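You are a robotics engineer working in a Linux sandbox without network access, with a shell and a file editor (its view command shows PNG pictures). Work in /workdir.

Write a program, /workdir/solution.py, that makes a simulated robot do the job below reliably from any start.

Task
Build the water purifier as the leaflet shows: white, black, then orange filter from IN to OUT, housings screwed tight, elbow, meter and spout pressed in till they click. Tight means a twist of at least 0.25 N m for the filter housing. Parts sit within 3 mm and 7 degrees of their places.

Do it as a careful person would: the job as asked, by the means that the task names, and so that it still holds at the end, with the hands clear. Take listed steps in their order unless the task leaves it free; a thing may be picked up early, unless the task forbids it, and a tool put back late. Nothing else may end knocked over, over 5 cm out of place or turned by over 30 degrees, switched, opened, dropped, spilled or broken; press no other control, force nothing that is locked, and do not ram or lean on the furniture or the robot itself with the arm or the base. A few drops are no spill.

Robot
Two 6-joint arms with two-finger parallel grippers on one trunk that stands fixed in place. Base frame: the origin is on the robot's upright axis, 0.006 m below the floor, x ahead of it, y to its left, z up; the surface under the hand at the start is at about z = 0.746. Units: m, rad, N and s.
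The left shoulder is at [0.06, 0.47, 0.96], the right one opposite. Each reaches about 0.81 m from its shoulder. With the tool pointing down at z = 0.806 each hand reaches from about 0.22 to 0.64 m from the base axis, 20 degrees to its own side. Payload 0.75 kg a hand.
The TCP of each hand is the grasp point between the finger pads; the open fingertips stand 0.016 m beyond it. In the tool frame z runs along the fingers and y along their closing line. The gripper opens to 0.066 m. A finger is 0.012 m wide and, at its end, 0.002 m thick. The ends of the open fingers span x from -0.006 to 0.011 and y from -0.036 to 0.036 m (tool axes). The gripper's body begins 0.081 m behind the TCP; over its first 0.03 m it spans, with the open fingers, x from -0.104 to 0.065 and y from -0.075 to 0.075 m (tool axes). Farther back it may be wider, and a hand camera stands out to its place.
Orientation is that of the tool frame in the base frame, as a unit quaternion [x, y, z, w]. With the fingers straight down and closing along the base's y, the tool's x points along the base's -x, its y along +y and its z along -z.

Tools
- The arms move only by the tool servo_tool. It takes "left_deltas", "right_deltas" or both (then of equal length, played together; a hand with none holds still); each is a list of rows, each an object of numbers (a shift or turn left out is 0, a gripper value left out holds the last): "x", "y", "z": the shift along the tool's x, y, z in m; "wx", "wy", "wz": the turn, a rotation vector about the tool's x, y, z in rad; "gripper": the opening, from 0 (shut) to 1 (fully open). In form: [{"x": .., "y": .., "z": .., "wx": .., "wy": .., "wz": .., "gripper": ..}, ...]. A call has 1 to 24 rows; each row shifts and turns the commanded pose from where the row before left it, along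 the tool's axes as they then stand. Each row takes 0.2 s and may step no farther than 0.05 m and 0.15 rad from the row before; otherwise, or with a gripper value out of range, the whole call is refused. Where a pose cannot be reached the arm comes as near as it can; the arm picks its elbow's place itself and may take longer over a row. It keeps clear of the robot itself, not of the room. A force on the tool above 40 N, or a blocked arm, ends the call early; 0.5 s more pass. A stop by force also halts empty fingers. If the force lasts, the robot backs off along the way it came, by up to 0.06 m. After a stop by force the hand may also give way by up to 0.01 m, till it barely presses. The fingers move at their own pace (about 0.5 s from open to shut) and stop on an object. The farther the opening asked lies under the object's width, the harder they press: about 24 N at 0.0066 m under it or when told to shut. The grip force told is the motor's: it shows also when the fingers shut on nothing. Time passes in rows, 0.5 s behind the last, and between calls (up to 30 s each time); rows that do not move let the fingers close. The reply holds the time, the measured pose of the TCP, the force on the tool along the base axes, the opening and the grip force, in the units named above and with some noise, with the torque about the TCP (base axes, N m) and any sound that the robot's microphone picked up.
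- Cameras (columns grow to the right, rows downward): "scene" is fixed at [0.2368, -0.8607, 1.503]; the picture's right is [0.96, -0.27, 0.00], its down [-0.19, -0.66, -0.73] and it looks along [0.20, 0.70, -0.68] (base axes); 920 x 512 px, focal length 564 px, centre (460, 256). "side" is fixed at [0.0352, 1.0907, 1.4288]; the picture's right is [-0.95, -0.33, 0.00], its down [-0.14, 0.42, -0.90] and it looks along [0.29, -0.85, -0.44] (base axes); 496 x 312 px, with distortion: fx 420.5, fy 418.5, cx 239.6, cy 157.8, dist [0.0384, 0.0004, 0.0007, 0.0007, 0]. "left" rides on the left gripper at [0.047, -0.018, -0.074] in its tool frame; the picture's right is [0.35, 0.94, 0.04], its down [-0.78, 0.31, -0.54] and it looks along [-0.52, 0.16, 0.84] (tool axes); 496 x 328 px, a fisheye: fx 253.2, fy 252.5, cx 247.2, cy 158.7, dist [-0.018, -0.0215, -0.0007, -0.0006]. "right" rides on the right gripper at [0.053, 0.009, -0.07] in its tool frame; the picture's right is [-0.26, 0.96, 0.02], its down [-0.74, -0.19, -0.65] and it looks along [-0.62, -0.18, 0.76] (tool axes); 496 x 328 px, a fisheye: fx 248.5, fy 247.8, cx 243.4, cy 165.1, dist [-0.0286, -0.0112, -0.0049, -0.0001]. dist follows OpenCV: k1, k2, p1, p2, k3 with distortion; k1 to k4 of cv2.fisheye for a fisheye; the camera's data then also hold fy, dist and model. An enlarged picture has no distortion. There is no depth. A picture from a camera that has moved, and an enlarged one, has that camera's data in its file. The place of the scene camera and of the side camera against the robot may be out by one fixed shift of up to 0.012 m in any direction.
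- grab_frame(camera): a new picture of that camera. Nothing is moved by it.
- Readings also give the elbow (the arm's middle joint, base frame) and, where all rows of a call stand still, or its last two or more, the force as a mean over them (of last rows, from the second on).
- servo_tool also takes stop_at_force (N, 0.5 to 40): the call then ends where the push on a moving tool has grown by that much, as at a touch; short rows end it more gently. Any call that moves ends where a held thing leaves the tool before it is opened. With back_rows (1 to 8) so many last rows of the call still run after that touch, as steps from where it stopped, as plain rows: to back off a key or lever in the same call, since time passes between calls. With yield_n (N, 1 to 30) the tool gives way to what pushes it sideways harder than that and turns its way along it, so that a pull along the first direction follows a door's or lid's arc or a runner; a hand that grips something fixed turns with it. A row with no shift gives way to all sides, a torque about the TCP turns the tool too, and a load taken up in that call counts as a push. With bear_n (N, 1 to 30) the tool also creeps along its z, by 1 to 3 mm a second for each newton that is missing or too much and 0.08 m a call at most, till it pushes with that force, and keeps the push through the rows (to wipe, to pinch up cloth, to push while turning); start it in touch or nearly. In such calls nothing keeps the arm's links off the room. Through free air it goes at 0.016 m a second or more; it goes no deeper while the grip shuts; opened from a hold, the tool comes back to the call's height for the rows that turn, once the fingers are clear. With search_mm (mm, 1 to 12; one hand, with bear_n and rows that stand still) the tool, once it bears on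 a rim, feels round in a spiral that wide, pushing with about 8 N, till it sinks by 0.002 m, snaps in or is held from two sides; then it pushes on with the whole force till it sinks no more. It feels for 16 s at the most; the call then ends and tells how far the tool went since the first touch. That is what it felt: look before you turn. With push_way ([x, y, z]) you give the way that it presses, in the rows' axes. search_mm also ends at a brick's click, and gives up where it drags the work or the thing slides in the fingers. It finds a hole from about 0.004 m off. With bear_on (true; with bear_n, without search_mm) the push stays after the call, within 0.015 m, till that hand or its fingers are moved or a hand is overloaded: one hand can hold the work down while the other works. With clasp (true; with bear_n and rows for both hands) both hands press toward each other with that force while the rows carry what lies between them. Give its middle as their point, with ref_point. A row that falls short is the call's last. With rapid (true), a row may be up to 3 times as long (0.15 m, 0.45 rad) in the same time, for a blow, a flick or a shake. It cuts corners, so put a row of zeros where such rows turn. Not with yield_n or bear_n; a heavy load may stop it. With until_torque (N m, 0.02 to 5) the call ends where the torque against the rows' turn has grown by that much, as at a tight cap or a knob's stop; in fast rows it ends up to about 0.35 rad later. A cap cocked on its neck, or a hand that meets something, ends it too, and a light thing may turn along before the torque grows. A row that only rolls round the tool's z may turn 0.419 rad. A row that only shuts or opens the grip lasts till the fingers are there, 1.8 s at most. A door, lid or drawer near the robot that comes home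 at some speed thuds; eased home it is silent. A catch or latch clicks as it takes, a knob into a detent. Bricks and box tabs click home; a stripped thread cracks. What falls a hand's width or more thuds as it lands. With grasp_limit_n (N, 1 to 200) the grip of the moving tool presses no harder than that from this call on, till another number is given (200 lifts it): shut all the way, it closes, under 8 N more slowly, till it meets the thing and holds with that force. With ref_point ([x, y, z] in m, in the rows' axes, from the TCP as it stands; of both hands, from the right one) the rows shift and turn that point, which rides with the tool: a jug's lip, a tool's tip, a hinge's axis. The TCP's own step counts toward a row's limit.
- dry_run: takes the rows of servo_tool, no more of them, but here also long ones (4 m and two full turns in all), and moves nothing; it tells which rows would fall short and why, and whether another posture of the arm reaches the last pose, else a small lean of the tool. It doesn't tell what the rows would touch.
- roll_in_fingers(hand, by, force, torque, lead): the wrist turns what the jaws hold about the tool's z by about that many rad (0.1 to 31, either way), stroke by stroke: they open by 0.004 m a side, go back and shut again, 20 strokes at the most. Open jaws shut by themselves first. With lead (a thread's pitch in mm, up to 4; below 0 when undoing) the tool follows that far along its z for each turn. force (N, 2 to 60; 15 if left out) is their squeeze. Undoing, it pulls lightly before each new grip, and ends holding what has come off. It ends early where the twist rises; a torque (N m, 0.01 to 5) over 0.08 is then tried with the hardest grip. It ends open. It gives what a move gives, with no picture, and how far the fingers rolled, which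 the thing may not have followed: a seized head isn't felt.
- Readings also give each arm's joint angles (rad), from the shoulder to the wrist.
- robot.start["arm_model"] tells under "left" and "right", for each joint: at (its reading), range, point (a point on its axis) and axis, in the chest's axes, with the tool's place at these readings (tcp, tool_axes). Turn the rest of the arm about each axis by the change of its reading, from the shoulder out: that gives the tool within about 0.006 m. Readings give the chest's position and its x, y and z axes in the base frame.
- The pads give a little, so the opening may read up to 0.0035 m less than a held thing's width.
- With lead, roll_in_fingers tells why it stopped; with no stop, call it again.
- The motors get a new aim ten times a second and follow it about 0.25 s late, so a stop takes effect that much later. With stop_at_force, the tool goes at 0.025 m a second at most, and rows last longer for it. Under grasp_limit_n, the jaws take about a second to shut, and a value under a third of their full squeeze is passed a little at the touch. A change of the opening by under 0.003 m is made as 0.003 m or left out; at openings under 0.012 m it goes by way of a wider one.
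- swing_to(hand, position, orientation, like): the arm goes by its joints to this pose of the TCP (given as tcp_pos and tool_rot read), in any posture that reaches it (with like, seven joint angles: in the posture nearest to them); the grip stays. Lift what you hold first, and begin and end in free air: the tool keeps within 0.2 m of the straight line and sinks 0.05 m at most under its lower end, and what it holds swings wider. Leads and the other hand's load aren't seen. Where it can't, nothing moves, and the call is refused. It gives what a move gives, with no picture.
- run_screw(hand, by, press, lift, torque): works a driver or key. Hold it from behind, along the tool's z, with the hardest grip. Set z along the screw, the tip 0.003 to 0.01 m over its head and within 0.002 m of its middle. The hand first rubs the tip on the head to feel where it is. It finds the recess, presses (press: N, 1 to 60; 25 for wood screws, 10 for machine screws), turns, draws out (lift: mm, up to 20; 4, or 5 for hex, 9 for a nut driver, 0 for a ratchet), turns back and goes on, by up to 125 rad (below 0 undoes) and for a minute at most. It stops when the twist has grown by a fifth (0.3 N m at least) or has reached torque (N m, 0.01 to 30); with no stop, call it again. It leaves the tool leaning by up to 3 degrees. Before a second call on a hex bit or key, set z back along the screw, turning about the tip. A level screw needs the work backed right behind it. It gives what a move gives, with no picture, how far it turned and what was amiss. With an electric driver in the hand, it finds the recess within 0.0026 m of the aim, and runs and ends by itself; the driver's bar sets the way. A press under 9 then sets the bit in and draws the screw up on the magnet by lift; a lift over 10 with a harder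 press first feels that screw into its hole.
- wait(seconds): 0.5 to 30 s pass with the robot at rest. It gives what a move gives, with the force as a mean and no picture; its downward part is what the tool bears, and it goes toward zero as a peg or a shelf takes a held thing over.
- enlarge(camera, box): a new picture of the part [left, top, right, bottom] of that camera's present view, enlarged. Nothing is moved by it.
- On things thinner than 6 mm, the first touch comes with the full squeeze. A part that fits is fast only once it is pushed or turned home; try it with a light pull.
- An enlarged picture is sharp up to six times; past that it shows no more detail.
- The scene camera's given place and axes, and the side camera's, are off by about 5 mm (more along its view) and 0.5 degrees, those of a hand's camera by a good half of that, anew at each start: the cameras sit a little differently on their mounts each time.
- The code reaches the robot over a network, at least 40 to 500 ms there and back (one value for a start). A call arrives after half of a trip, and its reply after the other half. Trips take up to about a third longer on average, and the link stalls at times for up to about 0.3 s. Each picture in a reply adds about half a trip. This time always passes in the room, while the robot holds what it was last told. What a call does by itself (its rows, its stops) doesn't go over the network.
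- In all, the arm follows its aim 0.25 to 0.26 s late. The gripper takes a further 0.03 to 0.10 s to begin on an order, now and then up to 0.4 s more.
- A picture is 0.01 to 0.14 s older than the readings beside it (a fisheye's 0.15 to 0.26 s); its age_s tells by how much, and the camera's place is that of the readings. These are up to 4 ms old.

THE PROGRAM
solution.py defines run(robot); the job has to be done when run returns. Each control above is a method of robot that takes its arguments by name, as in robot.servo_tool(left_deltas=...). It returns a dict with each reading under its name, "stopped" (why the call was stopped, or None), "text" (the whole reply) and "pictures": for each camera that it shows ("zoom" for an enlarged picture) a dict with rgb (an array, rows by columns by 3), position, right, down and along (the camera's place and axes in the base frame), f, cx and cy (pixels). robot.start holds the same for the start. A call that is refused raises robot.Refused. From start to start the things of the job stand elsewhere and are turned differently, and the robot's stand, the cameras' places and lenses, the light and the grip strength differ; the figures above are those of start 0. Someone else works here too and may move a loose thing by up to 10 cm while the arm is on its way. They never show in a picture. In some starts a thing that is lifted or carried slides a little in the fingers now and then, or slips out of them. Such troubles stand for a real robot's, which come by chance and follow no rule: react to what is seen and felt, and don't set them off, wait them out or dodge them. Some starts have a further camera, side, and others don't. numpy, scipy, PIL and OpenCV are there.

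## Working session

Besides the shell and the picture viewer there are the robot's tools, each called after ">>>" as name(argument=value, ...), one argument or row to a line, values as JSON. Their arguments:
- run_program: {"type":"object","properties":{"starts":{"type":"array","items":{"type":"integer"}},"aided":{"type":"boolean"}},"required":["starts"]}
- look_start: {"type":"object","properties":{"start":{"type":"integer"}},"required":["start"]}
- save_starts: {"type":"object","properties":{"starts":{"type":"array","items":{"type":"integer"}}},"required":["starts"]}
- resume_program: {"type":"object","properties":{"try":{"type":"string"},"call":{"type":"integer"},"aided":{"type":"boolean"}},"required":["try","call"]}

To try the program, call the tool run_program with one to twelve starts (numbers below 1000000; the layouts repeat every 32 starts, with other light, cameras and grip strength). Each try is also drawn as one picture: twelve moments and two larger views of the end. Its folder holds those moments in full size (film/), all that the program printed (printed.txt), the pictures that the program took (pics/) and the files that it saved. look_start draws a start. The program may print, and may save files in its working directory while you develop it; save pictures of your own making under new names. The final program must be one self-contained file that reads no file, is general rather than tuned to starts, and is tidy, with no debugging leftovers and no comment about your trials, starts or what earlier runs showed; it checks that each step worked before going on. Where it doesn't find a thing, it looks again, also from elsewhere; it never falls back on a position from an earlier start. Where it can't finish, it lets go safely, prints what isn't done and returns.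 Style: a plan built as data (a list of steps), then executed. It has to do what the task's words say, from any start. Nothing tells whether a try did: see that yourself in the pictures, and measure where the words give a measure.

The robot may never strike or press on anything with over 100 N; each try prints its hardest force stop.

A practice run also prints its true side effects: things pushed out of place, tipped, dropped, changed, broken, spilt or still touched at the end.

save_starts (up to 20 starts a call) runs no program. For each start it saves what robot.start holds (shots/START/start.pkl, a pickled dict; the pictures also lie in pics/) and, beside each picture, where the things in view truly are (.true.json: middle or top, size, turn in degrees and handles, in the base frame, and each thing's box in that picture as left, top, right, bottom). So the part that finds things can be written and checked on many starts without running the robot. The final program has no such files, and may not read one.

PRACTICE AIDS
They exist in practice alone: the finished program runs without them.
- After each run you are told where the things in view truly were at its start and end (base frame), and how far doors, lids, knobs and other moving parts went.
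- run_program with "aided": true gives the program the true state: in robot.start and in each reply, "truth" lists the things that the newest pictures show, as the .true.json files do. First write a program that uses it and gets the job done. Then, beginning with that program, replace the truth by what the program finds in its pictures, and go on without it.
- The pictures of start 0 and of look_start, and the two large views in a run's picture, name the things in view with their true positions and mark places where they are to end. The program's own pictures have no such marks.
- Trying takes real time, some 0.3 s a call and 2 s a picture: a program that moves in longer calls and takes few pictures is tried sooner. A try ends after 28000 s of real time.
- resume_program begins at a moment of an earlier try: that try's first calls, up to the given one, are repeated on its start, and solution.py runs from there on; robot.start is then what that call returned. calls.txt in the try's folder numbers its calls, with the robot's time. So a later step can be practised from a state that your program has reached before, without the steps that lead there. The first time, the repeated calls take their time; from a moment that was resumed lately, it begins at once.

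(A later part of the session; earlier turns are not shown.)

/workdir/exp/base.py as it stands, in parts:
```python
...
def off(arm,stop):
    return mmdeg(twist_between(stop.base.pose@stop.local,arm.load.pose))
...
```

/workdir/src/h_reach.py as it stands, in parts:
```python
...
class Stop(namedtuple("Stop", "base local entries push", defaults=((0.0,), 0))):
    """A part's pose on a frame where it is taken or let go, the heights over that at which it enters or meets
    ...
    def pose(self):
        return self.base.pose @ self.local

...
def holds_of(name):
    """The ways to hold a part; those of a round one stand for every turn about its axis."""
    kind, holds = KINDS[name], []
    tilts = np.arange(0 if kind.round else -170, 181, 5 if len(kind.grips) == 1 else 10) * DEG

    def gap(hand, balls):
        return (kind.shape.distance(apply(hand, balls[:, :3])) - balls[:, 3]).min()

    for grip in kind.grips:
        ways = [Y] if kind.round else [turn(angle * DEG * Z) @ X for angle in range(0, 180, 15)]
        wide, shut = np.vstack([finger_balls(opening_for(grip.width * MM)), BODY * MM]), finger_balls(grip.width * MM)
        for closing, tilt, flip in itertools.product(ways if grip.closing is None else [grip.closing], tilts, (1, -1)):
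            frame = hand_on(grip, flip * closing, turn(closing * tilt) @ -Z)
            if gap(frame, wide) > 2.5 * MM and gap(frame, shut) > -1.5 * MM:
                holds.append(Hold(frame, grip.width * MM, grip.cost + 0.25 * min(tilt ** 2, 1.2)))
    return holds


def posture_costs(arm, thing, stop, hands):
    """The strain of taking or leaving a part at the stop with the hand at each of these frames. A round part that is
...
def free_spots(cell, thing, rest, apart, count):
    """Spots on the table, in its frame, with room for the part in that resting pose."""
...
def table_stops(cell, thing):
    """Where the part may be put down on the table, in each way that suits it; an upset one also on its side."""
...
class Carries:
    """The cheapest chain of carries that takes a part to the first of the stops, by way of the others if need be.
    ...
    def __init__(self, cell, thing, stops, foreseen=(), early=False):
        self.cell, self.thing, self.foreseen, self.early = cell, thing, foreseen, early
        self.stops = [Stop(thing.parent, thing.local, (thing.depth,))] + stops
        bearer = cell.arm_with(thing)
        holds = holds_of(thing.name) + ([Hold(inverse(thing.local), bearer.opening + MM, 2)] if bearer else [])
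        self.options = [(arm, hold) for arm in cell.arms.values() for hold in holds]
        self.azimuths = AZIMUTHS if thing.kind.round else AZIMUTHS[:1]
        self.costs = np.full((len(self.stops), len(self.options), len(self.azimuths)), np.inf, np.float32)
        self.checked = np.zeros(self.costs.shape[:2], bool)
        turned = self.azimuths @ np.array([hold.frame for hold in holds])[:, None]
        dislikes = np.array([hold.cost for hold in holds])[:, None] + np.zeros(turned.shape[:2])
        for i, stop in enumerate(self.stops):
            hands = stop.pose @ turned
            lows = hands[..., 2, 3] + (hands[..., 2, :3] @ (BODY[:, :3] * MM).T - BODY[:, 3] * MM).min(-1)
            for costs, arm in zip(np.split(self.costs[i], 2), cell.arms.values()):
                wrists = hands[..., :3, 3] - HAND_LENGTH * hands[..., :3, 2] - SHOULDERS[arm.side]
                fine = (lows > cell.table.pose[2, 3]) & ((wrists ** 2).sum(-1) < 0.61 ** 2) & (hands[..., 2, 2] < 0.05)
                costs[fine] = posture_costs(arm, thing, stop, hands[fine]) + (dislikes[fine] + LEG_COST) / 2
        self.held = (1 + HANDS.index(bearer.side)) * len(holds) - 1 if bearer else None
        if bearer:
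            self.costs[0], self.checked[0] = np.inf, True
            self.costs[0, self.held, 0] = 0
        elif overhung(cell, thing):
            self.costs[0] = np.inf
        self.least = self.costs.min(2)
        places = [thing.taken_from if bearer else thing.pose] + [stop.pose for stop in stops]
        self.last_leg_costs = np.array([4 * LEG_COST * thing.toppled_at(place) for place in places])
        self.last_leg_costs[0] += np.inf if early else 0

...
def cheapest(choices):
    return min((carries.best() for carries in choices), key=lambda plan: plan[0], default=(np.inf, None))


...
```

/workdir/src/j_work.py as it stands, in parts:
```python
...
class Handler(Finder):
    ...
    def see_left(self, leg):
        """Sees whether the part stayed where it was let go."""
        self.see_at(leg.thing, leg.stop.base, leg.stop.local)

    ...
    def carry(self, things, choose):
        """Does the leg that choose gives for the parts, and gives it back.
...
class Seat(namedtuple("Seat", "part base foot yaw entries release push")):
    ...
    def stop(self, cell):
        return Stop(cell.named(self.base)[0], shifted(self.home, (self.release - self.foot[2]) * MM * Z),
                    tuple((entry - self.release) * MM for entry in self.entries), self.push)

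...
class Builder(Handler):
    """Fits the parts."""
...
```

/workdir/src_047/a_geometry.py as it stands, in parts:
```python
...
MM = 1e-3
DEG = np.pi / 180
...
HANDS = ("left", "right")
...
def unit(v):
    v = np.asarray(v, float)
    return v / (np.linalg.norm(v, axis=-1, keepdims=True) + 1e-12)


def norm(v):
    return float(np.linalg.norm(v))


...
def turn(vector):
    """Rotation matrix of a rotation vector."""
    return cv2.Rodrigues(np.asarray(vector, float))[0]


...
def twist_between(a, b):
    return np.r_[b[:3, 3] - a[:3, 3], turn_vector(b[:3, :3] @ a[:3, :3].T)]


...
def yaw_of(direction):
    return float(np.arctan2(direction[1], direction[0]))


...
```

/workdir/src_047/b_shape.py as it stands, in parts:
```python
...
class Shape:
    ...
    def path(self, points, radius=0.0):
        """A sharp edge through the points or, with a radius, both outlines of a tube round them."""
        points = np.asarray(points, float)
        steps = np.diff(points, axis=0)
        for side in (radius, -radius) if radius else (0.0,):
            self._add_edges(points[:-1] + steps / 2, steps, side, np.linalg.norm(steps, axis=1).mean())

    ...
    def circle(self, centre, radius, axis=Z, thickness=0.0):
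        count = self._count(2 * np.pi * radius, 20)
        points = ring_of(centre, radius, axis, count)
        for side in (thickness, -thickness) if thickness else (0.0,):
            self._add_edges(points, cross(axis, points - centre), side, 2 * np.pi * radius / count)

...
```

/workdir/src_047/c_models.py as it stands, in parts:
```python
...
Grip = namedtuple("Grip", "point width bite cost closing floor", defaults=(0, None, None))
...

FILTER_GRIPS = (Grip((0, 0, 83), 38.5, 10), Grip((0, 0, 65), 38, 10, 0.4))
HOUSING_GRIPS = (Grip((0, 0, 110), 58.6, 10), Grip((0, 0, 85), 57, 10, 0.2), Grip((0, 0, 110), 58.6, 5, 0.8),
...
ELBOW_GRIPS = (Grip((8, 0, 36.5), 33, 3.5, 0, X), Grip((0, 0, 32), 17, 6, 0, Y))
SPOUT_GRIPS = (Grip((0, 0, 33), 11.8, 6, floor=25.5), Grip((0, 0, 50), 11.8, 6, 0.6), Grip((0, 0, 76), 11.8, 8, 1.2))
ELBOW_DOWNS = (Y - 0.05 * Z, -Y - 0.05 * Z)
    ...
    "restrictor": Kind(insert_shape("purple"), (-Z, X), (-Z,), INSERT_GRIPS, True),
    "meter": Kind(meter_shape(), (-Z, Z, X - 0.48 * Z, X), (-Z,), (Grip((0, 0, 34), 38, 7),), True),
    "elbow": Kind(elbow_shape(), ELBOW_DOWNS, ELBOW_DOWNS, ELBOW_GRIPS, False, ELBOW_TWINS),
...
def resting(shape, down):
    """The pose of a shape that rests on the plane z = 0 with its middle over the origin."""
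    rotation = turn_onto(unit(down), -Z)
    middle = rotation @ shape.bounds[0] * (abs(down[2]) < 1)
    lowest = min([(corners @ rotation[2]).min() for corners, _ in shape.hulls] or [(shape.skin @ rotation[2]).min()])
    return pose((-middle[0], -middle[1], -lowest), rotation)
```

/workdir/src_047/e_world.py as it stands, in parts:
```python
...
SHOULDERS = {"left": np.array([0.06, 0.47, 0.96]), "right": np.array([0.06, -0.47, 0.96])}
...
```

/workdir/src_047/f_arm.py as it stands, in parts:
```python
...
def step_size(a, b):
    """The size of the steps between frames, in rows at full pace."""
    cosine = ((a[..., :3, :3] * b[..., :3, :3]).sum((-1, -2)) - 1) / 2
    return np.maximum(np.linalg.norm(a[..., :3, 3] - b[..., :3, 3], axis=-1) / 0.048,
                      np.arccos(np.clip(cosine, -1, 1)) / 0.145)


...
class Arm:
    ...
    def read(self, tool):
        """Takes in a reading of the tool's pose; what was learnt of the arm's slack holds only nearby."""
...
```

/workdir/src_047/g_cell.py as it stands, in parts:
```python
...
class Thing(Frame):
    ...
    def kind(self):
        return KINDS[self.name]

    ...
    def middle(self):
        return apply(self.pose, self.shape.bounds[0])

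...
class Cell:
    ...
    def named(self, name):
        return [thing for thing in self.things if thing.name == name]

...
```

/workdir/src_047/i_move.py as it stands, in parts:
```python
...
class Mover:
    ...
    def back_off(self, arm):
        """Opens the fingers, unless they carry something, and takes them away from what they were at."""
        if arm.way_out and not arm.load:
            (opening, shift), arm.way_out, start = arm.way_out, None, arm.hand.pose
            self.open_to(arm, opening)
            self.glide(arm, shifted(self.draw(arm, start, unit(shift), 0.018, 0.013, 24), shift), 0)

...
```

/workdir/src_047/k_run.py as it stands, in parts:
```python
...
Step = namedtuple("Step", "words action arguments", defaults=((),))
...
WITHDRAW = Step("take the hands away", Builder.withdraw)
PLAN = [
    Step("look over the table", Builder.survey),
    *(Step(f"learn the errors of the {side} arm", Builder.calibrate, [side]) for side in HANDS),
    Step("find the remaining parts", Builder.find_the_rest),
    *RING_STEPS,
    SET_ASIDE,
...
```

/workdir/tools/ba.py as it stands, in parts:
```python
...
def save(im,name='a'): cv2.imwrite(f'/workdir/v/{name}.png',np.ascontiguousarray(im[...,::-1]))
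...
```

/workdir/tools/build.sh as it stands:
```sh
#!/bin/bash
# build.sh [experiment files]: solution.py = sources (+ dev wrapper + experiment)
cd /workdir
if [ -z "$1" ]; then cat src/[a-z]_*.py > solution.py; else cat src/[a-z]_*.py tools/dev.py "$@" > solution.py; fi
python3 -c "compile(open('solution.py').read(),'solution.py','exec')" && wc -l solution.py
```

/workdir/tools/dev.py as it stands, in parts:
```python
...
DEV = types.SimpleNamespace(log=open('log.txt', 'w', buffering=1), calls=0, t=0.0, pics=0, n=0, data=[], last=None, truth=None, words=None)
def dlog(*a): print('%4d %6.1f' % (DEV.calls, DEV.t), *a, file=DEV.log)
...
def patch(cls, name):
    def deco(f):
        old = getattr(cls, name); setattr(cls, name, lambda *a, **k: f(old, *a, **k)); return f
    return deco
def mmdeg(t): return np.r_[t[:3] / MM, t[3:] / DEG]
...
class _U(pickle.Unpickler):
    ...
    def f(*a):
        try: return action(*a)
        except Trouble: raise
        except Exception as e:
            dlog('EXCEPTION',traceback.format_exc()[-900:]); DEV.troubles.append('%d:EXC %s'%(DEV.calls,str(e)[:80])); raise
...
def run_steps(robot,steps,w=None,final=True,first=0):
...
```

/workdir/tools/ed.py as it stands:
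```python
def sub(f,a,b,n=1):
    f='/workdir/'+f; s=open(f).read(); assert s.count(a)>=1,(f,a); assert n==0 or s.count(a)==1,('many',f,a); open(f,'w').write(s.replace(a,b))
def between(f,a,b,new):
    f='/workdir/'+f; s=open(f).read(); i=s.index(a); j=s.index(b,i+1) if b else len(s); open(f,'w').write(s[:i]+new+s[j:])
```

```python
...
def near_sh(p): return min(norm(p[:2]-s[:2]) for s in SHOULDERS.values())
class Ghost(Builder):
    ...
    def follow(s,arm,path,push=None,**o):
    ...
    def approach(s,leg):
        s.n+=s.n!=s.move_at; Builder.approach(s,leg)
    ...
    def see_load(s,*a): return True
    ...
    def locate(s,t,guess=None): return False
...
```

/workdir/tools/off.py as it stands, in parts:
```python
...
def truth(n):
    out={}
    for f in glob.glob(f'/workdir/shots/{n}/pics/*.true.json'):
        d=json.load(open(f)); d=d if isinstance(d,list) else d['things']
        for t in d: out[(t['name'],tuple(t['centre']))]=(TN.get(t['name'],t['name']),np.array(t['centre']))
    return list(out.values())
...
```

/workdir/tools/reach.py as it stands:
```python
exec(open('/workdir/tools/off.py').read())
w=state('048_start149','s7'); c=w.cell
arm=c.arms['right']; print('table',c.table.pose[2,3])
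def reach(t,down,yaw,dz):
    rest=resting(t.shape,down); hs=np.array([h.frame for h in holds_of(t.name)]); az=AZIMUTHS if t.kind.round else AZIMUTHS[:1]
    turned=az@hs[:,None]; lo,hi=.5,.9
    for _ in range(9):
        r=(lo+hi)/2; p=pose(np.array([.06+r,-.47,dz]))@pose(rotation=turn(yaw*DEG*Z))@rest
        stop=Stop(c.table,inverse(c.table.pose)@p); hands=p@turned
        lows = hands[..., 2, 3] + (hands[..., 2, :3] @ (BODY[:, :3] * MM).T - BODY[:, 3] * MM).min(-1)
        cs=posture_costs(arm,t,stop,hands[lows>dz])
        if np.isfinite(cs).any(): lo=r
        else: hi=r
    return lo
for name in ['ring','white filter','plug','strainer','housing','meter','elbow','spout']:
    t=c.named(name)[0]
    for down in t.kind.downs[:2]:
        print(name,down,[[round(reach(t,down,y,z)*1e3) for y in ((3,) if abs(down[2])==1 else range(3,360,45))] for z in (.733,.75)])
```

>>> save_starts(
  starts=[16,17,18,19,20,21,22,23,24,25,26,27,28,29,30,31],
)

```text
shots/16: start.pkl, pics/000_scene.true.json, pics/000_right.true.json, pics/000_left.true.json, pics/000_side.true.json
shots/17: start.pkl, pics/000_scene.true.json, pics/000_right.true.json, pics/000_left.true.json, pics/000_side.true.json
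shots/18: start.pkl, pics/000_scene.true.json, pics/000_right.true.json, pics/000_left.true.json, pics/000_side.true.json
shots/19: start.pkl, pics/000_scene.true.json, pics/000_right.true.json, pics/000_left.true.json, pics/000_side.true.json
shots/20: start.pkl, pics/000_scene.true.json, pics/000_right.true.json, pics/000_left.true.json, pics/000_side.true.json
shots/21: start.pkl, pics/000_scene.true.json, pics/000_right.true.json, pics/000_left.true.json, pics/000_side.true.json
shots/22: start.pkl, pics/000_scene.true.json, pics/000_right.true.json, pics/000_left.true.json, pics/000_side.true.json
shots/23: start.pkl, pics/000_scene.true.json, pics/000_right.true.json, pics/000_left.true.json, pics/000_side.true.json
shots/24: start.pkl, pics/000_scene.true.json, pics/000_right.true.json, pics/000_left.true.json, pics/000_side.true.json
shots/25: start.pkl, pics/000_scene.true.json, pics/000_right.true.json, pics/000_left.true.json, pics/000_side.true.json
shots/26: start.pkl, pics/000_scene.true.json, pics/000_right.true.json, pics/000_left.true.json, pics/000_side.true.json
shots/27: start.pkl, pics/000_scene.true.json, pics/000_right.true.json, pics/000_left.true.json, pics/000_side.true.json
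shots/28: start.pkl, pics/000_scene.true.json, pics/000_right.true.json, pics/000_left.true.json, pics/000_side.true.json
shots/29: start.pkl, pics/000_scene.true.json, pics/000_right.true.json, pics/000_left.true.json, pics/000_side.true.json
shots/30: start.pkl, pics/000_scene.true.json, pics/000_right.true.json, pics/000_left.true.json, pics/000_side.true.json
shots/31: start.pkl, pics/000_scene.true.json, pics/000_right.true.json, pics/000_left.true.json, pics/000_side.true.json
```

```bash
cd /workdir && cat tools/ghost.py; ls shots; cat shots/0/pics/*scene*.true.json | head -c 1500
```

```text
# kinematic stand-in for the robot: perfect motion and sight; for stress-testing the planner. usage: ghost.py lo hi [someone prob] [v]
exec(open('/workdir/tools/off.py').read())
import collections
POOL=collections.defaultdict(list)
for n in range(16):
    for name,p in truth(n): POOL['filter' if 'filter' in name else 'insert' if name in INSERTS else name].append(p[:2])
START=[pickle.load(open(f'/workdir/shots/{n}/start.pkl','rb')) for n in (0,3)]
def gap_of(c,t,place):
    pts=apply(c.table.pose@place,t.shape.skin)
    g=min(o.shape.distance(apply(inverse(o.pose),pts)).min()+(.012 if o is c.holder and t.name=='elbow' else 0) for o in c.known if o is not t)
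    return min([g]+[t.shape.distance(apply(inverse(c.table.pose@place)@o.pose,o.shape.skin)).min() for o in c.loose if o is not t])
def near_sh(p): return min(norm(p[:2]-s[:2]) for s in SHOULDERS.values())
class Ghost(Builder):
    def __init__(s,seed,someone):
        s.r=r=np.random.default_rng(seed); U=r.uniform
        Builder.__init__(s,types.SimpleNamespace(start=START[seed%2],Refused=ZeroDivisionError)); c=s.cell; D=spreads(.5,.1)
        m=P(U(480,600),U(-185,125),30,U(-10,10)); c.manifold.set(c.table,m,D)
        c.leaflet.set(c.table,m@P(U(170,205),U(-60,40),-30,U(-10,10)),D)
        c.holder.set(c.table,m@P(U(-190,-65),U(260,320),-30,U(-35,35)),D)
        c.rack.set(c.table,m@P(U(-200,-175),U(-60,30),-30,U(-10,10)),D)
        for t,y in zip(c.named('ring'),(-90,0,90)): t.set(c.table,c.rack.local@P(0,y,RACK_HEIGHT),D)
        c.named('spout')[0].set(c.table,c.holder.local@P(0,-60,SOCKET_FLOOR,180),D)
        for t in c.missing:
            pool=POOL['filter' if 'filter' in t.name else 'insert' if t.name in INSERTS else t.name]
            for _ in range(3000):
                p=pool[r.integers(len(pool))]+r.normal(0,.02,2); place=pose(np.r_[p,0],turn(U(0,7)*Z))@resting(t.shape,t.kind.downs[0])
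                if near_sh(p)<.75 and p[0]>.245 and gap_of(c,t,place)>.013 and apply(inverse(c.leaflet.local),np.r_[p,0])[0]<.1: break
            t.set(c.table,place,D)
        c.mark_ground(); s.move_at=r.integers(3,24) if U()<someone else -1; s.n=0; s.near=[]; s.legs=0; s.worst=(1,None); s.rows=0
        for a in c.arms.values(): a.joints.read=s.parkings[a.side].copy()
        c.panorama=lambda n:None; c.see=lambda v,t:True
        for t in c.things: t.real=None
    def servo(s,arm,rows,**o): return {'stopped':None}
    def set_opening(s,arm,o): arm.opening=o
    def follow(s,arm,path,push=None,**o):
        c=s.cell; who=[f.name for f in traceback.extract_stack()[-4:-1] if f.name not in('glide','<lambda>','_')]
        qs=np.vstack([arm.q,path]); qs=np.vstack([qs,(qs[1:]+qs[:-1])/2]); m,r=arm.balls(qs,arm.opening,apply(arm.load.local,arm.load.shape.skin) if arm.load else None); n0=len(finger_balls(0))+len(arm.body)
        for t in c.known:
            if t is arm.load or t.parent is arm.load: continue
            g=gaps_to(t.shape,t.pose,m,r); ends=np.minimum(g[0],g[len(path)]); bad=np.where(g.min(0)<ends-3*MM,g.min(0),1); k=bad.argmin()
            if bad[k]<2*MM and not (arm.load and k>=n0 and k<len(r)-6 and t.name in('manifold','holder','ring','plug')):
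                who=[f.name for f in traceback.extract_stack() if f.name in('lift','put','line_up','approach','back_off','travel','park','sink')]
                s.near.append('%s/%s/%s/%s %.0f'%(who[-1],arm.load and arm.load.name[:5],t.name[:8],'tip' if k<len(finger_balls(0)) else 'body' if k<n0 else 'fore' if k>=len(r)-6 else 'load',bad[k]/MM))
        s.rows+=len(path); q=np.clip(path[-1],LOWEST-.08,HIGHEST+.08)
        if step_size(tool_at(arm.side,q),tool_at(arm.side,path[-1]))>.05: dlog('CLIPPED',path[-1])
        arm.joints.read=q; return {'stopped':None}
    def confirm(s,leg):
        t=leg.thing; c=s.cell
        if s.n==s.move_at and t in c.loose and t.name not in('ring','spout'):
            s.move_at=-1; mid=apply(t.local,t.shape.bounds[0])*(1,1,0)
            for _ in range(50):
                a=s.r.uniform(0,7); to=mid+s.r.uniform(.04,.1)*np.array([np.cos(a),np.sin(a),0]); place=pose(to,turn(s.r.uniform(-.6,.6)*Z))@pose(-mid)@t.local
                if near_sh(to)<.77 and to[0]>.24 and gap_of(c,t,place)>.012:
                    t.local=place; raise Trouble('SOMEONE moved the '+t.name)
    def approach(s,leg):
        s.n+=s.n!=s.move_at; Builder.approach(s,leg)
    def close_on(s,leg): leg.arm.opening=leg.hold.width-MM; s.legs+=1
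    def see_load(s,*a): return True
    def sink(s,leg):
        leg.thing.depth=max(leg.stop.entries[0],SOCKET_DEPTH); s.glide(leg.arm,s.aim(leg,0),0); leg.thing.clicked=leg.stop.push>=30
    def see_at(s,t,base,local): t.set(base,local,SEAT_DOUBT); return True
    def screw_down(s,leg,stroke): s.strokes=getattr(s,'strokes',[])+[round(stroke/DEG)]
    def locate(s,t,guess=None): return False
_ft=free_turn
def free_turn(*a):
    p=_ft(*a)
    if p is None and traceback.extract_stack()[-2].name=='put': DEV.troubles.append('0:noturn '+a[1].load.name)
    return p
def one(seed,someone):
    DEV.troubles=[]; DEV.calls=seed; w=Ghost(seed,someone); t=time.process_time(); res='ok'
    for i,step in enumerate(PLAN):
        if i<4: continue
        dlog('STEP',i,step.words); m=attempt(w,step)
        if m: res='FAIL %d %s'%(i,step.words[:30]); break
    return w,res,time.process_time()-t
def draw(w,name='a'):
    c=w.cell; im=np.full((560,900,3),255,np.uint8); f=lambda p:(int(450-p[1]*700),int(660-p[0]*700))
    for t in c.known:
        for p in apply(t.pose,np.vstack([t.shape.edges[:,:3]]+([t.shape.skin] if len(t.shape.rods) else []))): cv2.circle(im,f(p),0,(0,0,0) if not t.fitted else (0,150,0))
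        if t.name in PARTS and not t.fitted: cv2.putText(im,t.name[:5],f(t.pose[:3,3]),0,.4,(255,0,0))
    for p in SHOULDERS.values(): cv2.circle(im,f(p),int(.75*700),(200,200,200))
    return im
if __name__=='__main__' and len(sys.argv)>2:
    ATTEMPTS=6; DEV.log=open('/tmp/off/ghost%s.txt'%sys.argv[1],'w',buffering=1)
    for seed in range(int(sys.argv[1]),int(sys.argv[2])):
        w,res,t=one(seed,float(sys.argv[3]) if len(sys.argv)>3 else 0)
        tr=collections.Counter(x.split(':')[1][:38] for x in DEV.troubles)
        print(seed,res,w.legs,getattr(w,'strokes',''),'%.0fs'%t,dict(tr) if tr else '',w.near or '',flush=True)
0
1
10
11
12
13
14
15
16
17
18
19
2
20
21
22
23
24
25
26
27
28
29
3
30
31
4
5
6
7
8
9
{"time_s": 0.0, "things": [{"name": "sealing ring", "centre": [0.335, -0.027, 0.763], "size": [0.059, 0.059, 0.005], "yaw": 99.0, "tilt": 0, "foot_top_z": [0.76, 0.765], "box": [376, 237, 406, 259]}, {"name": "white filter", "centre": [0.454, -0.326, 0.794], "size": [0.039, 0.039, 0.095], "yaw": 52.0, "tilt": 0, "foot_top_z": [0.746, 0.841], "box": [485, 310, 513, 365]}, {"name": "filter plug", "centre": [0.516, -0.413, 0.755], "size": [0.024, 0.024, 0.017], "yaw": -53.0, "tilt": 0, "foot_top_z": [0.746, 0.763], "box": [546, 380, 562, 396]}, {"name": "sealing ring", "centre": [0.346, -0.117, 0.763], "size": [0.059, 0.059, 0.005], "yaw": 97.0, "tilt": 0, "foot_top_z": [0.76, 0.765], "box": [390, 266, 422, 290]}, {"name": "black filter", "centre": [0.593, -0.472, 0.794], "size": [0.039, 0.039, 0.095], "yaw": -7.0, "tilt": 0, "foot_top_z": [0.746, 0.841], "box": [602, 364, 642, 424]}, {"name": "filter plug", "centre": [0.675, 0.083, 0.755], "size": [0.024, 0.024, 0.017], "yaw": 20.0, "tilt": 0, "foot_top_z": [0.746, 0.763], "box": [527, 184, 538, 195]}, {"name":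 "sealing ring", "centre": [0.356, -0.206, 0.763], "size": [0.059, 0.059, 0.005], "yaw": -64.0, "tilt": 0, "foot_top_z": [0.76, 0.765], "box": [406, 298, 440, 325]}, {"name": "orange filter", "centre": [0.416, -0.414, 0.794], "size": [0.039, 0.039, 0.095], "yaw": 152.0, "tilt": 0, "foot_top_z": [0.746, 0.841], "box": [480, 360, 509, 420]}, {"name": "filter plug", "centre": [0.47, -0.499, 0.755], "size": [0.024, 0.024, 0.0
```

```bash
cd /workdir && cat > /tmp/dist.py <<'E'
exec(open('/workdir/tools/off.py').read())
im=np.full((520,1000,3),255,np.uint8); f=lambda p:(int(450-p[1]*650),int(640-p[0]*650))
col={'filter':(255,120,0),'plug':(200,200,0),'housing':(0,0,255),'elbow':(0,180,0),'meter':(0,0,0),'strainer':(200,0,200),'restrictor':(200,0,200),'ring':(255,0,0)}
import collections; R=collections.defaultdict(list)
for n in range(32):
    for name,p in truth(n):
        k=name.split()[-1]
        if k in col: cv2.circle(im,f(p),3,col[k],-1); R[k].append(round(1e3*min(norm(p[:2]-s[:2]) for s in SHOULDERS.values())))
for p in SHOULDERS.values(): cv2.circle(im,f(p),int(.74*650),(150,150,150))
save(im)
for k,v in R.items(): print(k,len(v),sorted(v)[::-1][:14])
E
python /tmp/dist.py
```

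```text
ring 96 [576, 569, 553, 551, 549, 537, 535, 533, 531, 530, 530, 527, 526, 523]
filter 96 [765, 742, 723, 708, 695, 694, 678, 671, 666, 652, 646, 646, 645, 645]
plug 96 [727, 719, 719, 703, 700, 698, 695, 685, 683, 680, 679, 678, 673, 667]
strainer 32 [637, 614, 607, 567, 556, 555, 544, 539, 538, 535, 533, 533, 513, 500]
restrictor 32 [697, 662, 650, 640, 605, 581, 577, 576, 544, 521, 514, 512, 503, 479]
housing 96 [746, 731, 729, 725, 712, 707, 703, 693, 687, 687, 686, 683, 679, 679]
elbow 32 [645, 631, 607, 589, 576, 564, 559, 554, 552, 540, 523, 519, 506, 504]
meter 32 [692, 673, 660, 655, 644, 631, 629, 626, 607, 604, 574, 569, 567, 556]
```

View /workdir/v/a.png

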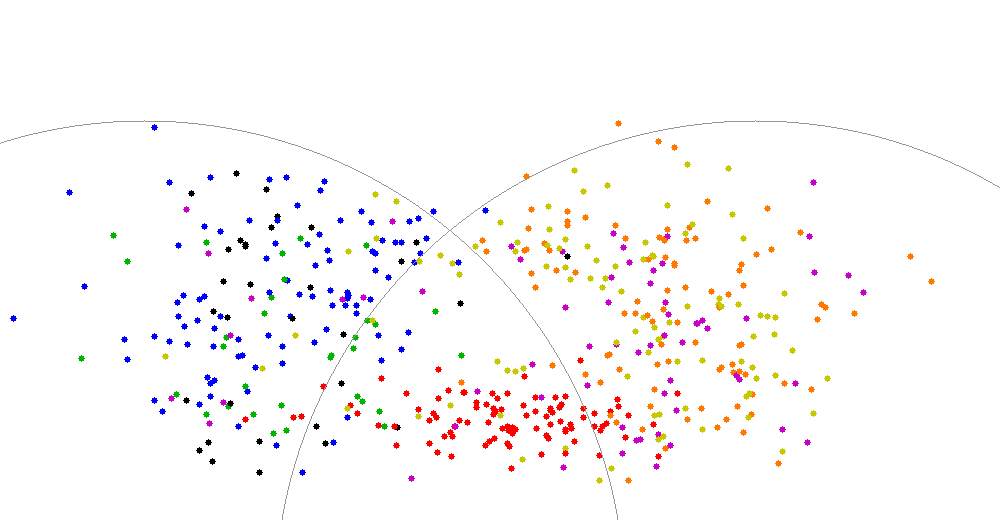

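```bash
cd /workdir && python - <<'E'
import sys; sys.path.insert(0,'tools')
from ed import *
sub('tools/ghost.py','for n in range(16):','for n in range(32):')
sub('tools/ghost.py','near_sh(p)<.75 and','near_sh(p)<.78 and')
sub('tools/ghost.py','def follow(s,arm,path,push=None,**o):','def follow(s,arm,path,push=None,side_force=0,**o):')
sub('tools/ghost.py','    def see_load(s,*a): return True\n','''    def see_load(s,*a): return True
    def bear_on(s,leg):
        s.approach(leg); leg.thing.clicked=True; s.back_off(leg.arm); s.see_left(leg)
    def click_in(s,seat):
        if seat.part=='spout': DEV.troubles.append('0:NOARCH')
        Builder.click_in(s,seat)
''')
sub('tools/ghost.py',"        if m: res='FAIL %d %s'%(i,step.words[:30]); break","""        if m:
            res='FAIL %d %s'%(i,step.words[:30])
            if isinstance(step.arguments[0],Seat): res+=str([(round(near_sh(t.middle)/MM),(t.middle[:2]/MM).round().tolist()) for t in w.cell.named(step.arguments[0].part) if not t.fitted])
            break""")
E
sed -i 's/range(3,360,45)/range(0,180,15)/' tools/reach.py; python tools/reach.py | grep -E "elbow|housing"
(python tools/ghost.py 0 40 0.3 > /tmp/g0.txt 2>&1 &  python tools/ghost.py 40 80 0.3 > /tmp/g1.txt 2>&1 & sleep 420; cut -c1-200 /tmp/g0.txt /tmp/g1.txt)
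```

```text
housing [1. 0. 0.] [[793, 791, 785, 773, 755, 736, 723, 736, 755, 771, 780, 788], [802, 800, 795, 782, 760, 741, 727, 741, 760, 781, 792, 798]]
housing [-0. -0. -1.] [[776], [781]]
elbow [ 0.   1.  -0.1] [[596, 609, 641, 680, 716, 740, 740, 740, 716, 681, 643, 610], [599, 614, 648, 688, 725, 749, 747, 749, 724, 689, 648, 615]]
elbow [-0.  -1.  -0.1] [[596, 606, 634, 666, 696, 716, 709, 716, 696, 666, 635, 608], [599, 611, 641, 675, 705, 727, 715, 727, 705, 674, 641, 612]]
0 ok 22 [85, 35, 125] 84s  
1 ok 23 [85, 125, 55] 55s  
2 ok 23 [95, 75, 135] 56s  
3 ok 20 [115, 65, 165] 61s {'SOMEONE moved plug': 1} 
4 ok 21 [21, 55, 55] 57s {'SOMEONE moved meter': 1} 
5 ok 23 [55, 105, 45] 42s  
40 ok 22 [45, 95, 65] 115s {'SOMEONE moved meter': 1} 
41 ok 22 [45, 75, 35] 35s  
42 ok 21 [45, 55, 95] 54s  
43 ok 22 [105, 75, 165] 47s  
44 ok 20 [115, 55, 165] 48s {'SOMEONE moved white filter': 1} 
45 ok 20 [55, 75, 105] 87s {'SOMEONE moved strainer': 1} 
```

```bash
cd /workdir && sed -n 188,197p src/c_models.py && python - <<'E'
import sys; sys.path.insert(0,'tools')
from ed import *
between('src/c_models.py','FILTER_GRIPS =','SPOUT_GRIPS','''# A grip that is disliked this much is weak, and serves only to fetch a far part nearer on the table.
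WEAK = 3
FILTER_GRIPS = (Grip((0, 0, 83), 38.5, 10), Grip((0, 0, 65), 38, 10, 0.4), Grip((0, 0, 89), 39, -2, WEAK))
HOUSING_GRIPS = (Grip((0, 0, 110), 58.6, 10), Grip((0, 0, 85), 57, 10, 0.2), Grip((0, 0, 110), 58.6, 5, 0.8),
                 Grip((0, 0, 35), 57, 5, 1.2), Grip((0, 0, 9), 58.6, 6, 1.5), Grip((0, 0, 66), 57, -3, WEAK))
PLUG_GRIPS = (Grip((0, 0, 13), 24, 3, floor=9.5), Grip((0, 0, 12.5), 24, -2.5, WEAK))
INSERT_GRIPS = (Grip((0, 0, 13.5), 12, 4, floor=8), Grip((0, 0, 13), 12, 0, WEAK))
METER_GRIPS = (Grip((0, 0, 34), 38, 7), Grip((0, 0, 35), 38, -2, WEAK))
ELBOW_GRIPS = (Grip((8, 0, 36.5), 33, 3.5, 0, X), Grip((0, 0, 32), 17, 6, 0, Y), Grip((4.5, 0, 24.6), 49, 3.5, WEAK, Z))
''')
sub('src/c_models.py','(Grip((0, 0, 34), 38, 7),), True)','METER_GRIPS, True)')
sub('src/h_reach.py','5 if len(kind.grips) == 1 else 10)','5 if kind.round and len(kind.grips) < 4 else 10)')
sub('src/h_reach.py','''                costs[fine] = posture_costs(''','''                fine &= (dislikes < WEAK) | (stop.base is cell.table)
                costs[fine] = posture_costs(''')
E
python tools/reach.py; cut -c1-200 /tmp/g0.txt /tmp/g1.txt | grep -v "^[0-9]* ok [0-9]* \[[0-9, ]*\] [0-9]*s *\({'SOMEONE[^,]*}\)\? *$"; cat /tmp/g?.txt | wc -l
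```

```text
# A place for the fingers: the point between the pads (mm), the width there, how far that point lies from the
# fingertips, how much it is disliked, the way that the fingers close (None: any way across the part's axis), and the
# height on the part that fingers from above must not pass.
Grip = namedtuple("Grip", "point width bite cost closing floor", defaults=(0, None, None))
# A kind of thing: what points down as it stands or lies, the likeliest first; the ways in which it may be put down;
# whether it is round; the poses, in its own frame, in which it looks much the same; and whether it is a thin tube.
Kind = namedtuple("Kind", "shape downs relays grips round twins thin", defaults=((-Z,), (), (), False, (), False))

FILTER_GRIPS = (Grip((0, 0, 83), 38.5, 10), Grip((0, 0, 65), 38, 10, 0.4))
table 0.7434748545437219
ring [-0. -0. -1.] [[731], [741]]
white filter [-0. -0. -1.] [[779], [784]]
white filter [1. 0. 0.] [[712, 713, 715, 716, 716, 719, 725, 738, 755, 770, 780, 784], [723, 723, 725, 725, 723, 724, 730, 743, 761, 779, 788, 794]]
plug [-0. -0. -1.] [[741], [750]]
plug [0. 0. 1.] [[734], [744]]
strainer [-0. -0. -1.] [[736], [748]]
strainer [1. 0. 0.] [[729, 728, 730, 730, 727, 721, 720, 723, 730, 736, 737, 737], [739, 740, 740, 738, 734, 728, 726, 730, 738, 743, 747, 748]]
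housing [1. 0. 0.] [[793, 791, 785, 773, 755, 736, 730, 736, 755, 771, 780, 788], [802, 800, 795, 782, 760, 741, 734, 741, 760, 781, 792, 798]]
housing [-0. -0. -1.] [[776], [781]]
meter [-0. -0. -1.] [[753], [762]]
meter [0. 0. 1.] [[735], [747]]
elbow [ 0.   1.  -0.1] [[596, 609, 641, 680, 716, 740, 740, 740, 716, 681, 643, 610], [599, 614, 648, 688, 725, 749, 747, 749, 724, 689, 648, 615]]
elbow [-0.  -1.  -0.1] [[596, 606, 634, 666, 696, 716, 709, 716, 696, 666, 635, 608], [599, 611, 641, 675, 705, 727, 715, 727, 705, 674, 641, 612]]
spout [0. 1. 0.] [[744, 749, 748, 752, 750, 745, 742, 722, 706, 703, 697, 696], [754, 756, 755, 759, 767, 749, 750, 728, 711, 709, 705, 704]]
spout [-0. -1. -0.] [[744, 751, 750, 748, 745, 733, 727, 721, 725, 717, 711, 705], [754, 759, 757, 755, 755, 748, 738, 731, 734, 724, 726, 712]]
13
```

```bash
cd /workdir && python - <<'E'
import sys; sys.path.insert(0,'tools')
from ed import *
sub('src/h_reach.py','turn(closing * tilt) @ -Z)','turn(closing * tilt) @ (X if closing[2] else -Z))')
E
python tools/reach.py | grep elbow; ps aux | grep ghost | head -3; cat /tmp/g?.txt | wc -l; cat exp/topple.py
```

```text
elbow [ 0.   1.  -0.1] [[718, 729, 703, 680, 716, 740, 740, 740, 716, 681, 699, 724], [741, 739, 713, 688, 725, 749, 747, 749, 724, 689, 709, 734]]
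elbow [-0.  -1.  -0.1] [[718, 733, 710, 680, 696, 716, 709, 716, 696, 678, 706, 727], [741, 742, 720, 688, 705, 727, 715, 727, 705, 686, 716, 738]]
agent    17480  0.0  0.0   4320  2628 ?        S    03:04   0:00 grep ghost
13
ATTEMPTS=6
def topple(w,name,i,down,drop):
    c=w.cell; t=c.named(name)[i]
    if not t.parent and not w.locate(t): return
    rest=resting(t.shape,down)
    for _ in range(2):
        spots=sorted(free_spots(c,t,rest,.05,60),key=lambda s:norm((s-t.middle)[:2])+2*abs(min(norm((s-p)[:2]) for p in SHOULDERS.values())-.45))[:3]
        side=[Stop(c.table,pose(s)@a@resting(t.shape,X)) for s in spots[:1] for a in AZIMUTHS[::3]] if down[2]>.9 else []
        def choose(some): return cheapest(Carries(c,t,[Stop(c.table,pose(s+drop*Z)@a@rest)]+side) for s in spots for a in AZIMUTHS[::6])[1]
        if not choose([t]): dlog('NOTOPPLE',name); return
        leg=w.carry([t],choose)
        if leg.last: break
        w.see_left(leg)
        if not t.parent and not w.locate(t): return
    dlog('TOPPLED',name); t.lose(); w.locate(t)
SETS=[[('meter',0,Z,.002),('plug',0,X,.012),('strainer',0,X,.01),('white filter',0,X,.004),('spout',0,Y,.01)],
      [('plug',1,Z,.002),('meter',0,X,.012),('restrictor',0,X,.01),('black filter',0,X,.004),('housing',0,Z,.001),('ring',1,-Z,.02)]]
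def run(robot):
    k=int(robot.start['left_tcp_pos'][0]*1e4)%2; print('set',k)
    run_steps(robot,PLAN[:4]+[Step('topple '+a[0],topple,a) for a in SETS[k]]+PLAN[4:])
```

```bash
cd /workdir && pkill -f ghost.py; cat > exp/far.py <<'E'
ATTEMPTS=3
ONLY=[None]
@patch(Carries,'__init__')
def _(old,c,*a,**k):
    old(c,*a,**k)
    if ONLY[0]:
        for i,(arm,hold) in enumerate(c.options):
            if arm.side!=ONLY[0] or (hold.cost<WEAK and i!=c.held): c.costs[:,i]=np.inf; c.least[:,i]=np.inf
def far(w,name,i,r,yaws):
    c=w.cell; t=c.named(name)[i]; ONLY[0]=None
    if not t.parent and not w.locate(t): return
    rest=resting(t.shape,t.kind.downs[0])
    opts=[(abs(norm((s-SHOULDERS[a])[:2])-r)*20+norm((s-t.middle)[:2]),a,s) for s in free_spots(c,t,rest,.03,120) for a in HANDS]
    for _,side,s in sorted(opts,key=lambda o:o[0])[:10]:
        out=unit((s-SHOULDERS[side])*(1,1,0)); s=(SHOULDERS[side]+r*out)*(1,1,0)
        stops=[Stop(c.table,pose(s,turn((yaw_of(out)+y*DEG)*Z))@rest) for y in yaws]
        choose=lambda some: cheapest(Carries(c,t,[stop]) for stop in stops)[1]
        leg=choose([t])
        if not leg: continue
        def fetch(some):
            near=[x for x in table_stops(c,t) if norm((x.pose[:3,3]-SHOULDERS[side])[:2])<r-.03]; near.sort(key=lambda x:step_size(x.pose,t.pose))
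            return cheapest(Carries(c,t,[x]) for x in near[:14])[1]
        old=t.local; t.local=leg.stop.local; ONLY[0]=side; ok=fetch([t]); t.local=old; ONLY[0]=None
        if ok: break
    else: dlog('NOFAR',name); return
    w.see_left(w.carry([t],choose)); ONLY[0]=side; dlog('FAR',name,side,norm((t.middle-SHOULDERS[side])[:2]))
    try:
        leg=w.carry([t],fetch); w.see_left(leg); dlog('FETCHED',name,bool(t.parent),t.parent and mmdeg(twist_between(leg.stop.pose,t.pose)))
    finally: ONLY[0]=None
SETS=[('plug',0,.740,[0]),('white filter',0,.775,[0]),('housing',0,.728,[90,270]),('elbow',0,.69,[0,180]),('meter',0,.752,[0]),('restrictor',0,.735,[0]),('plug',1,.735,[0])]
def run(robot):
    run_steps(robot,PLAN[:4]+[Step('far '+a[0],far,a) for a in SETS]+[WITHDRAW])
E
tools/build.sh exp/far.py
```

```text
3014 solution.py
```

>>> run_program(
  starts=[3,5,11,14],
  aided=true,
)

```text
start 3: the program ran to its end; ended at 906 s after 506 calls; force stops 0; side effects: none; picture: runs/050_start3/film.png
truly, at the start (base frame, m): sealing ring middle [0.323, -0.09, 0.765], turned -86.0 degrees; white filter middle [0.424, -0.435, 0.796], turned -17.0 degrees; filter plug middle [0.467, -0.328, 0.757], turned -79.0 degrees; sealing ring middle [0.324, -0.177, 0.765], turned 71.0 degrees; black filter middle [0.644, -0.181, 0.796], turned 19.0 degrees; filter plug middle [0.496, -0.297, 0.757], turned 31.0 degrees; sealing ring middle [0.327, -0.265, 0.765], turned 92.0 degrees; orange filter middle [0.576, -0.345, 0.796], turned -93.0 degrees; filter plug middle [0.668, -0.335, 0.757], turned 20.0 degrees; inlet strainer middle [0.585, -0.109, 0.757], turned -106.0 degrees; flow restrictor middle [0.604, -0.267, 0.757], turned -158.0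 degrees; filter housing middle [0.374, 0.369, 0.778], turned 157.0 degrees; filter housing middle [0.6, 0.188, 0.778], turned 62.0 degrees; filter housing middle [0.452, 0.257, 0.778], turned 12.0 degrees; inlet elbow middle [0.492, 0.127, 0.758], turned 112.0 degrees; pressure meter middle [0.505, 0.364, 0.769], turned 4.0 degrees
truly, at the end (base frame, m): sealing ring middle [0.322, -0.09, 0.765], turned -86.0 degrees; white filter middle [0.584, 0.063, 0.796], turned 93.0 degrees; filter plug middle [0.467, -0.328, 0.757], turned -79.0 degrees; sealing ring middle [0.322, -0.178, 0.765], turned 74.0 degrees; black filter middle [0.644, -0.181, 0.796], turned 19.0 degrees; filter plug middle [0.425, 0.163, 0.757], turned 51.0 degrees; sealing ring middle [0.327, -0.265, 0.765], turned 92.0 degrees; orange filter middle [0.576, -0.345, 0.796], turned -93.0 degrees; filter plug middle [0.524, 0.109, 0.757], turned -56.0 degrees; inlet strainer middle [0.585, -0.109, 0.757], turned -106.0 degrees; flow restrictor middle [0.425, 0.103, 0.757], turned 112.0 degrees; filter housing middle [0.374, 0.369, 0.778], turned 157.0 degrees; filter housing middle [0.6, 0.188, 0.778], turned 62.0 degrees; filter housing middle [0.502, -0.374, 0.81], turned -155.0 degrees; inlet elbow middle [0.493, 0.127, 0.757], turned 118.0 degrees; pressure meter middle [0.344, 0.005, 0.769], turned 104.0 degrees
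DONE 259:fingers missed plug
calls 506 pics 134 sim 904s cpu 70s mem 289MB

start 5: the program ran to its end; ended at 564 s after 394 calls; force stops 0; side effects: none; picture: runs/050_start5/film.png
truly, at the start (base frame, m): sealing ring middle [0.288, 0.019, 0.76], turned -77.0 degrees; white filter middle [0.36, -0.308, 0.791], turned -105.0 degrees; filter plug middle [0.59, -0.313, 0.752], turned 13.0 degrees; sealing ring middle [0.31, -0.068, 0.76], turned -79.0 degrees; black filter middle [0.327, -0.412, 0.791], turned -60.0 degrees; filter plug middle [0.617, -0.452, 0.752], turned -28.0 degrees; sealing ring middle [0.332, -0.155, 0.76], turned 104.0 degrees; orange filter middle [0.509, -0.328, 0.791], turned -87.0 degrees; filter plug middle [0.612, -0.104, 0.752], turned -151.0 degrees; inlet strainer middle [0.597, -0.173, 0.753], turned -79.0 degrees; flow restrictor middle [0.527, 0.133, 0.753], turned 151.0 degrees; filter housing middle [0.595, 0.045, 0.773], turned -57.0 degrees; filter housing middle [0.404, 0.373, 0.773], turned 14.0 degrees; filter housing middle [0.711, 0.251, 0.773], turned -70.0 degrees; inlet elbow middle [0.329, 0.101, 0.753], turned -76.0 degrees; pressure meter middle [0.542, 0.215, 0.765], turned -55.0 degrees
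truly, at the end (base frame, m): sealing ring middle [0.288, 0.019, 0.76], turned -77.0 degrees; white filter middle [0.408, 0.146, 0.791], turned -96.0 degrees; filter plug middle [0.332, -0.258, 0.752], turned -86.0 degrees; sealing ring middle [0.31, -0.068, 0.76], turned -79.0 degrees; black filter middle [0.327, -0.412, 0.791], turned -60.0 degrees; filter plug middle [0.617, -0.452, 0.752], turned -28.0 degrees; sealing ring middle [0.332, -0.155, 0.76], turned 104.0 degrees; orange filter middle [0.509, -0.328, 0.791], turned -87.0 degrees; filter plug middle [0.612, -0.104, 0.752], turned -151.0 degrees; inlet strainer middle [0.597, -0.173, 0.753], turned -79.0 degrees; flow restrictor middle [0.527, 0.133, 0.753], turned 151.0 degrees; filter housing middle [0.595, 0.045, 0.773], turned -57.0 degrees; filter housing middle [0.468, 0.127, 0.805], turned 84.0 degrees; filter housing middle [0.711, 0.251, 0.773], turned -70.0 degrees; inlet elbow middle [0.469, -0.411, 0.753], turned -119.0 degrees; pressure meter middle [0.571, -0.052, 0.765], turned -25.0 degrees
FAILED 8 far meter 130:plug slipped out of fingers|220:housing slid in fingers|242:elbow is not where it was|336:meter needs another hold|358:meter did not go down into its place|372:meter did not go down into its place
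calls 394 pics 112 sim 564s cpu 46s mem 288MB

start 11: the program ran to its end; ended at 981 s after 641 calls; force stops 0; side effects: none; picture: runs/050_start11/film.png
truly, at the start (base frame, m): sealing ring middle [0.286, -0.14, 0.763], turned 84.0 degrees; white filter middle [0.569, -0.164, 0.794], turned -24.0 degrees; filter plug middle [0.606, -0.211, 0.755], turned 159.0 degrees; sealing ring middle [0.284, -0.23, 0.763], turned -72.0 degrees; black filter middle [0.588, -0.332, 0.794], turned -48.0 degrees; filter plug middle [0.467, -0.467, 0.755], turned -87.0 degrees; sealing ring middle [0.282, -0.32, 0.763], turned 93.0 degrees; orange filter middle [0.271, -0.505, 0.794], turned -152.0 degrees; filter plug middle [0.324, -0.389, 0.755], turned 140.0 degrees; inlet strainer middle [0.395, -0.531, 0.756], turned -25.0 degrees; flow restrictor middle [0.353, -0.348, 0.756], turned 71.0 degrees; filter housing middle [0.473, 0.064, 0.777], turned 44.0 degrees; filter housing middle [0.328, 0.325, 0.777], turned 87.0 degrees; filter housing middle [0.644, 0.063, 0.777], turned -30.0 degrees; inlet elbow middle [0.434, 0.184, 0.757], turned 118.0 degrees; pressure meter middle [0.652, 0.266, 0.768], turned -106.0 degrees
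truly, at the end (base frame, m): sealing ring middle [0.286, -0.14, 0.763], turned 84.0 degrees; white filter middle [0.336, -0.052, 0.794], turned 45.0 degrees; filter plug middle [0.606, -0.211, 0.755], turned 159.0 degrees; sealing ring middle [0.284, -0.23, 0.763], turned -72.0 degrees; black filter middle [0.588, -0.332, 0.794], turned -48.0 degrees; filter plug middle [0.418, 0.126, 0.755], turned 164.0 degrees; sealing ring middle [0.282, -0.32, 0.763], turned 93.0 degrees; orange filter middle [0.271, -0.505, 0.794], turned -152.0 degrees; filter plug middle [0.399, 0.086, 0.755], turned -68.0 degrees; inlet strainer middle [0.395, -0.531, 0.756], turned -25.0 degrees; flow restrictor middle [0.461, 0.164, 0.756], turned -24.0 degrees; filter housing middle [0.473, 0.064, 0.777], turned 44.0 degrees; filter housing middle [0.328, 0.325, 0.777], turned 87.0 degrees; filter housing middle [0.449, -0.45, 0.776], turned 119.0 degrees; inlet elbow middle [0.503, 0.265, 0.756], turned 91.0 degrees; pressure meter middle [0.559, 0.146, 0.768], turned -90.0 degrees
DONE 362:meter slipped out of fingers|522:fingers missed plug|571:fingers missed plug
calls 641 pics 159 sim 980s cpu 64s mem 294MB

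start 14: the program ran to its end; ended at 507 s after 401 calls; force stops 0; side effects: none; picture: runs/050_start14/film.png
truly, at the start (base frame, m): sealing ring middle [0.371, 0.017, 0.757], turned 91.0 degrees; white filter middle [0.521, -0.288, 0.788], turned 20.0 degrees; filter plug middle [0.597, 0.156, 0.749], turned 140.0 degrees; sealing ring middle [0.372, -0.073, 0.757], turned 91.0 degrees; black filter middle [0.428, -0.336, 0.788], turned 105.0 degrees; filter plug middle [0.42, -0.466, 0.749], turned 90.0 degrees; sealing ring middle [0.373, -0.163, 0.757], turned 91.0 degrees; orange filter middle [0.568, -0.446, 0.788], turned -40.0 degrees; filter plug middle [0.732, -0.366, 0.749], turned 34.0 degrees; inlet strainer middle [0.569, -0.313, 0.749], turned -82.0 degrees; flow restrictor middle [0.479, -0.396, 0.749], turned 101.0 degrees; filter housing middle [0.558, 0.094, 0.77], turned -6.0 degrees; filter housing middle [0.46, 0.432, 0.77], turned 179.0 degrees; filter housing middle [0.587, 0.282, 0.77], turned -122.0 degrees; inlet elbow middle [0.502, 0.285, 0.75], turned -27.0 degrees; pressure meter middle [0.47, 0.164, 0.761], turned 134.0 degrees
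truly, at the end (base frame, m): sealing ring middle [0.371, 0.017, 0.757], turned 91.0 degrees; white filter middle [0.468, 0.333, 0.788], turned 24.0 degrees; filter plug middle [0.597, 0.156, 0.749], turned 140.0 degrees; sealing ring middle [0.372, -0.073, 0.757], turned 91.0 degrees; black filter middle [0.428, -0.336, 0.788], turned 105.0 degrees; filter plug middle [0.438, -0.427, 0.749], turned 91.0 degrees; sealing ring middle [0.373, -0.163, 0.757], turned 91.0 degrees; orange filter middle [0.568, -0.446, 0.788], turned -40.0 degrees; filter plug middle [0.793, -0.324, 0.749], turned 21.0 degrees; inlet strainer middle [0.569, -0.313, 0.749], turned -82.0 degrees; flow restrictor middle [0.58, -0.268, 0.749], turned 90.0 degrees; filter housing middle [0.558, 0.094, 0.77], turned -6.0 degrees; filter housing middle [0.46, 0.432, 0.77], turned 179.0 degrees; filter housing middle [0.587, 0.282, 0.77], turned -122.0 degrees; inlet elbow middle [0.364, 0.093, 0.75], turned 59.0 degrees; pressure meter middle [0.6, -0.229, 0.762], turned -175.0 degrees
DONE 341:something held right arm up|389:fingers missed plug
calls 401 pics 119 sim 506s cpu 39s mem 284MB
```

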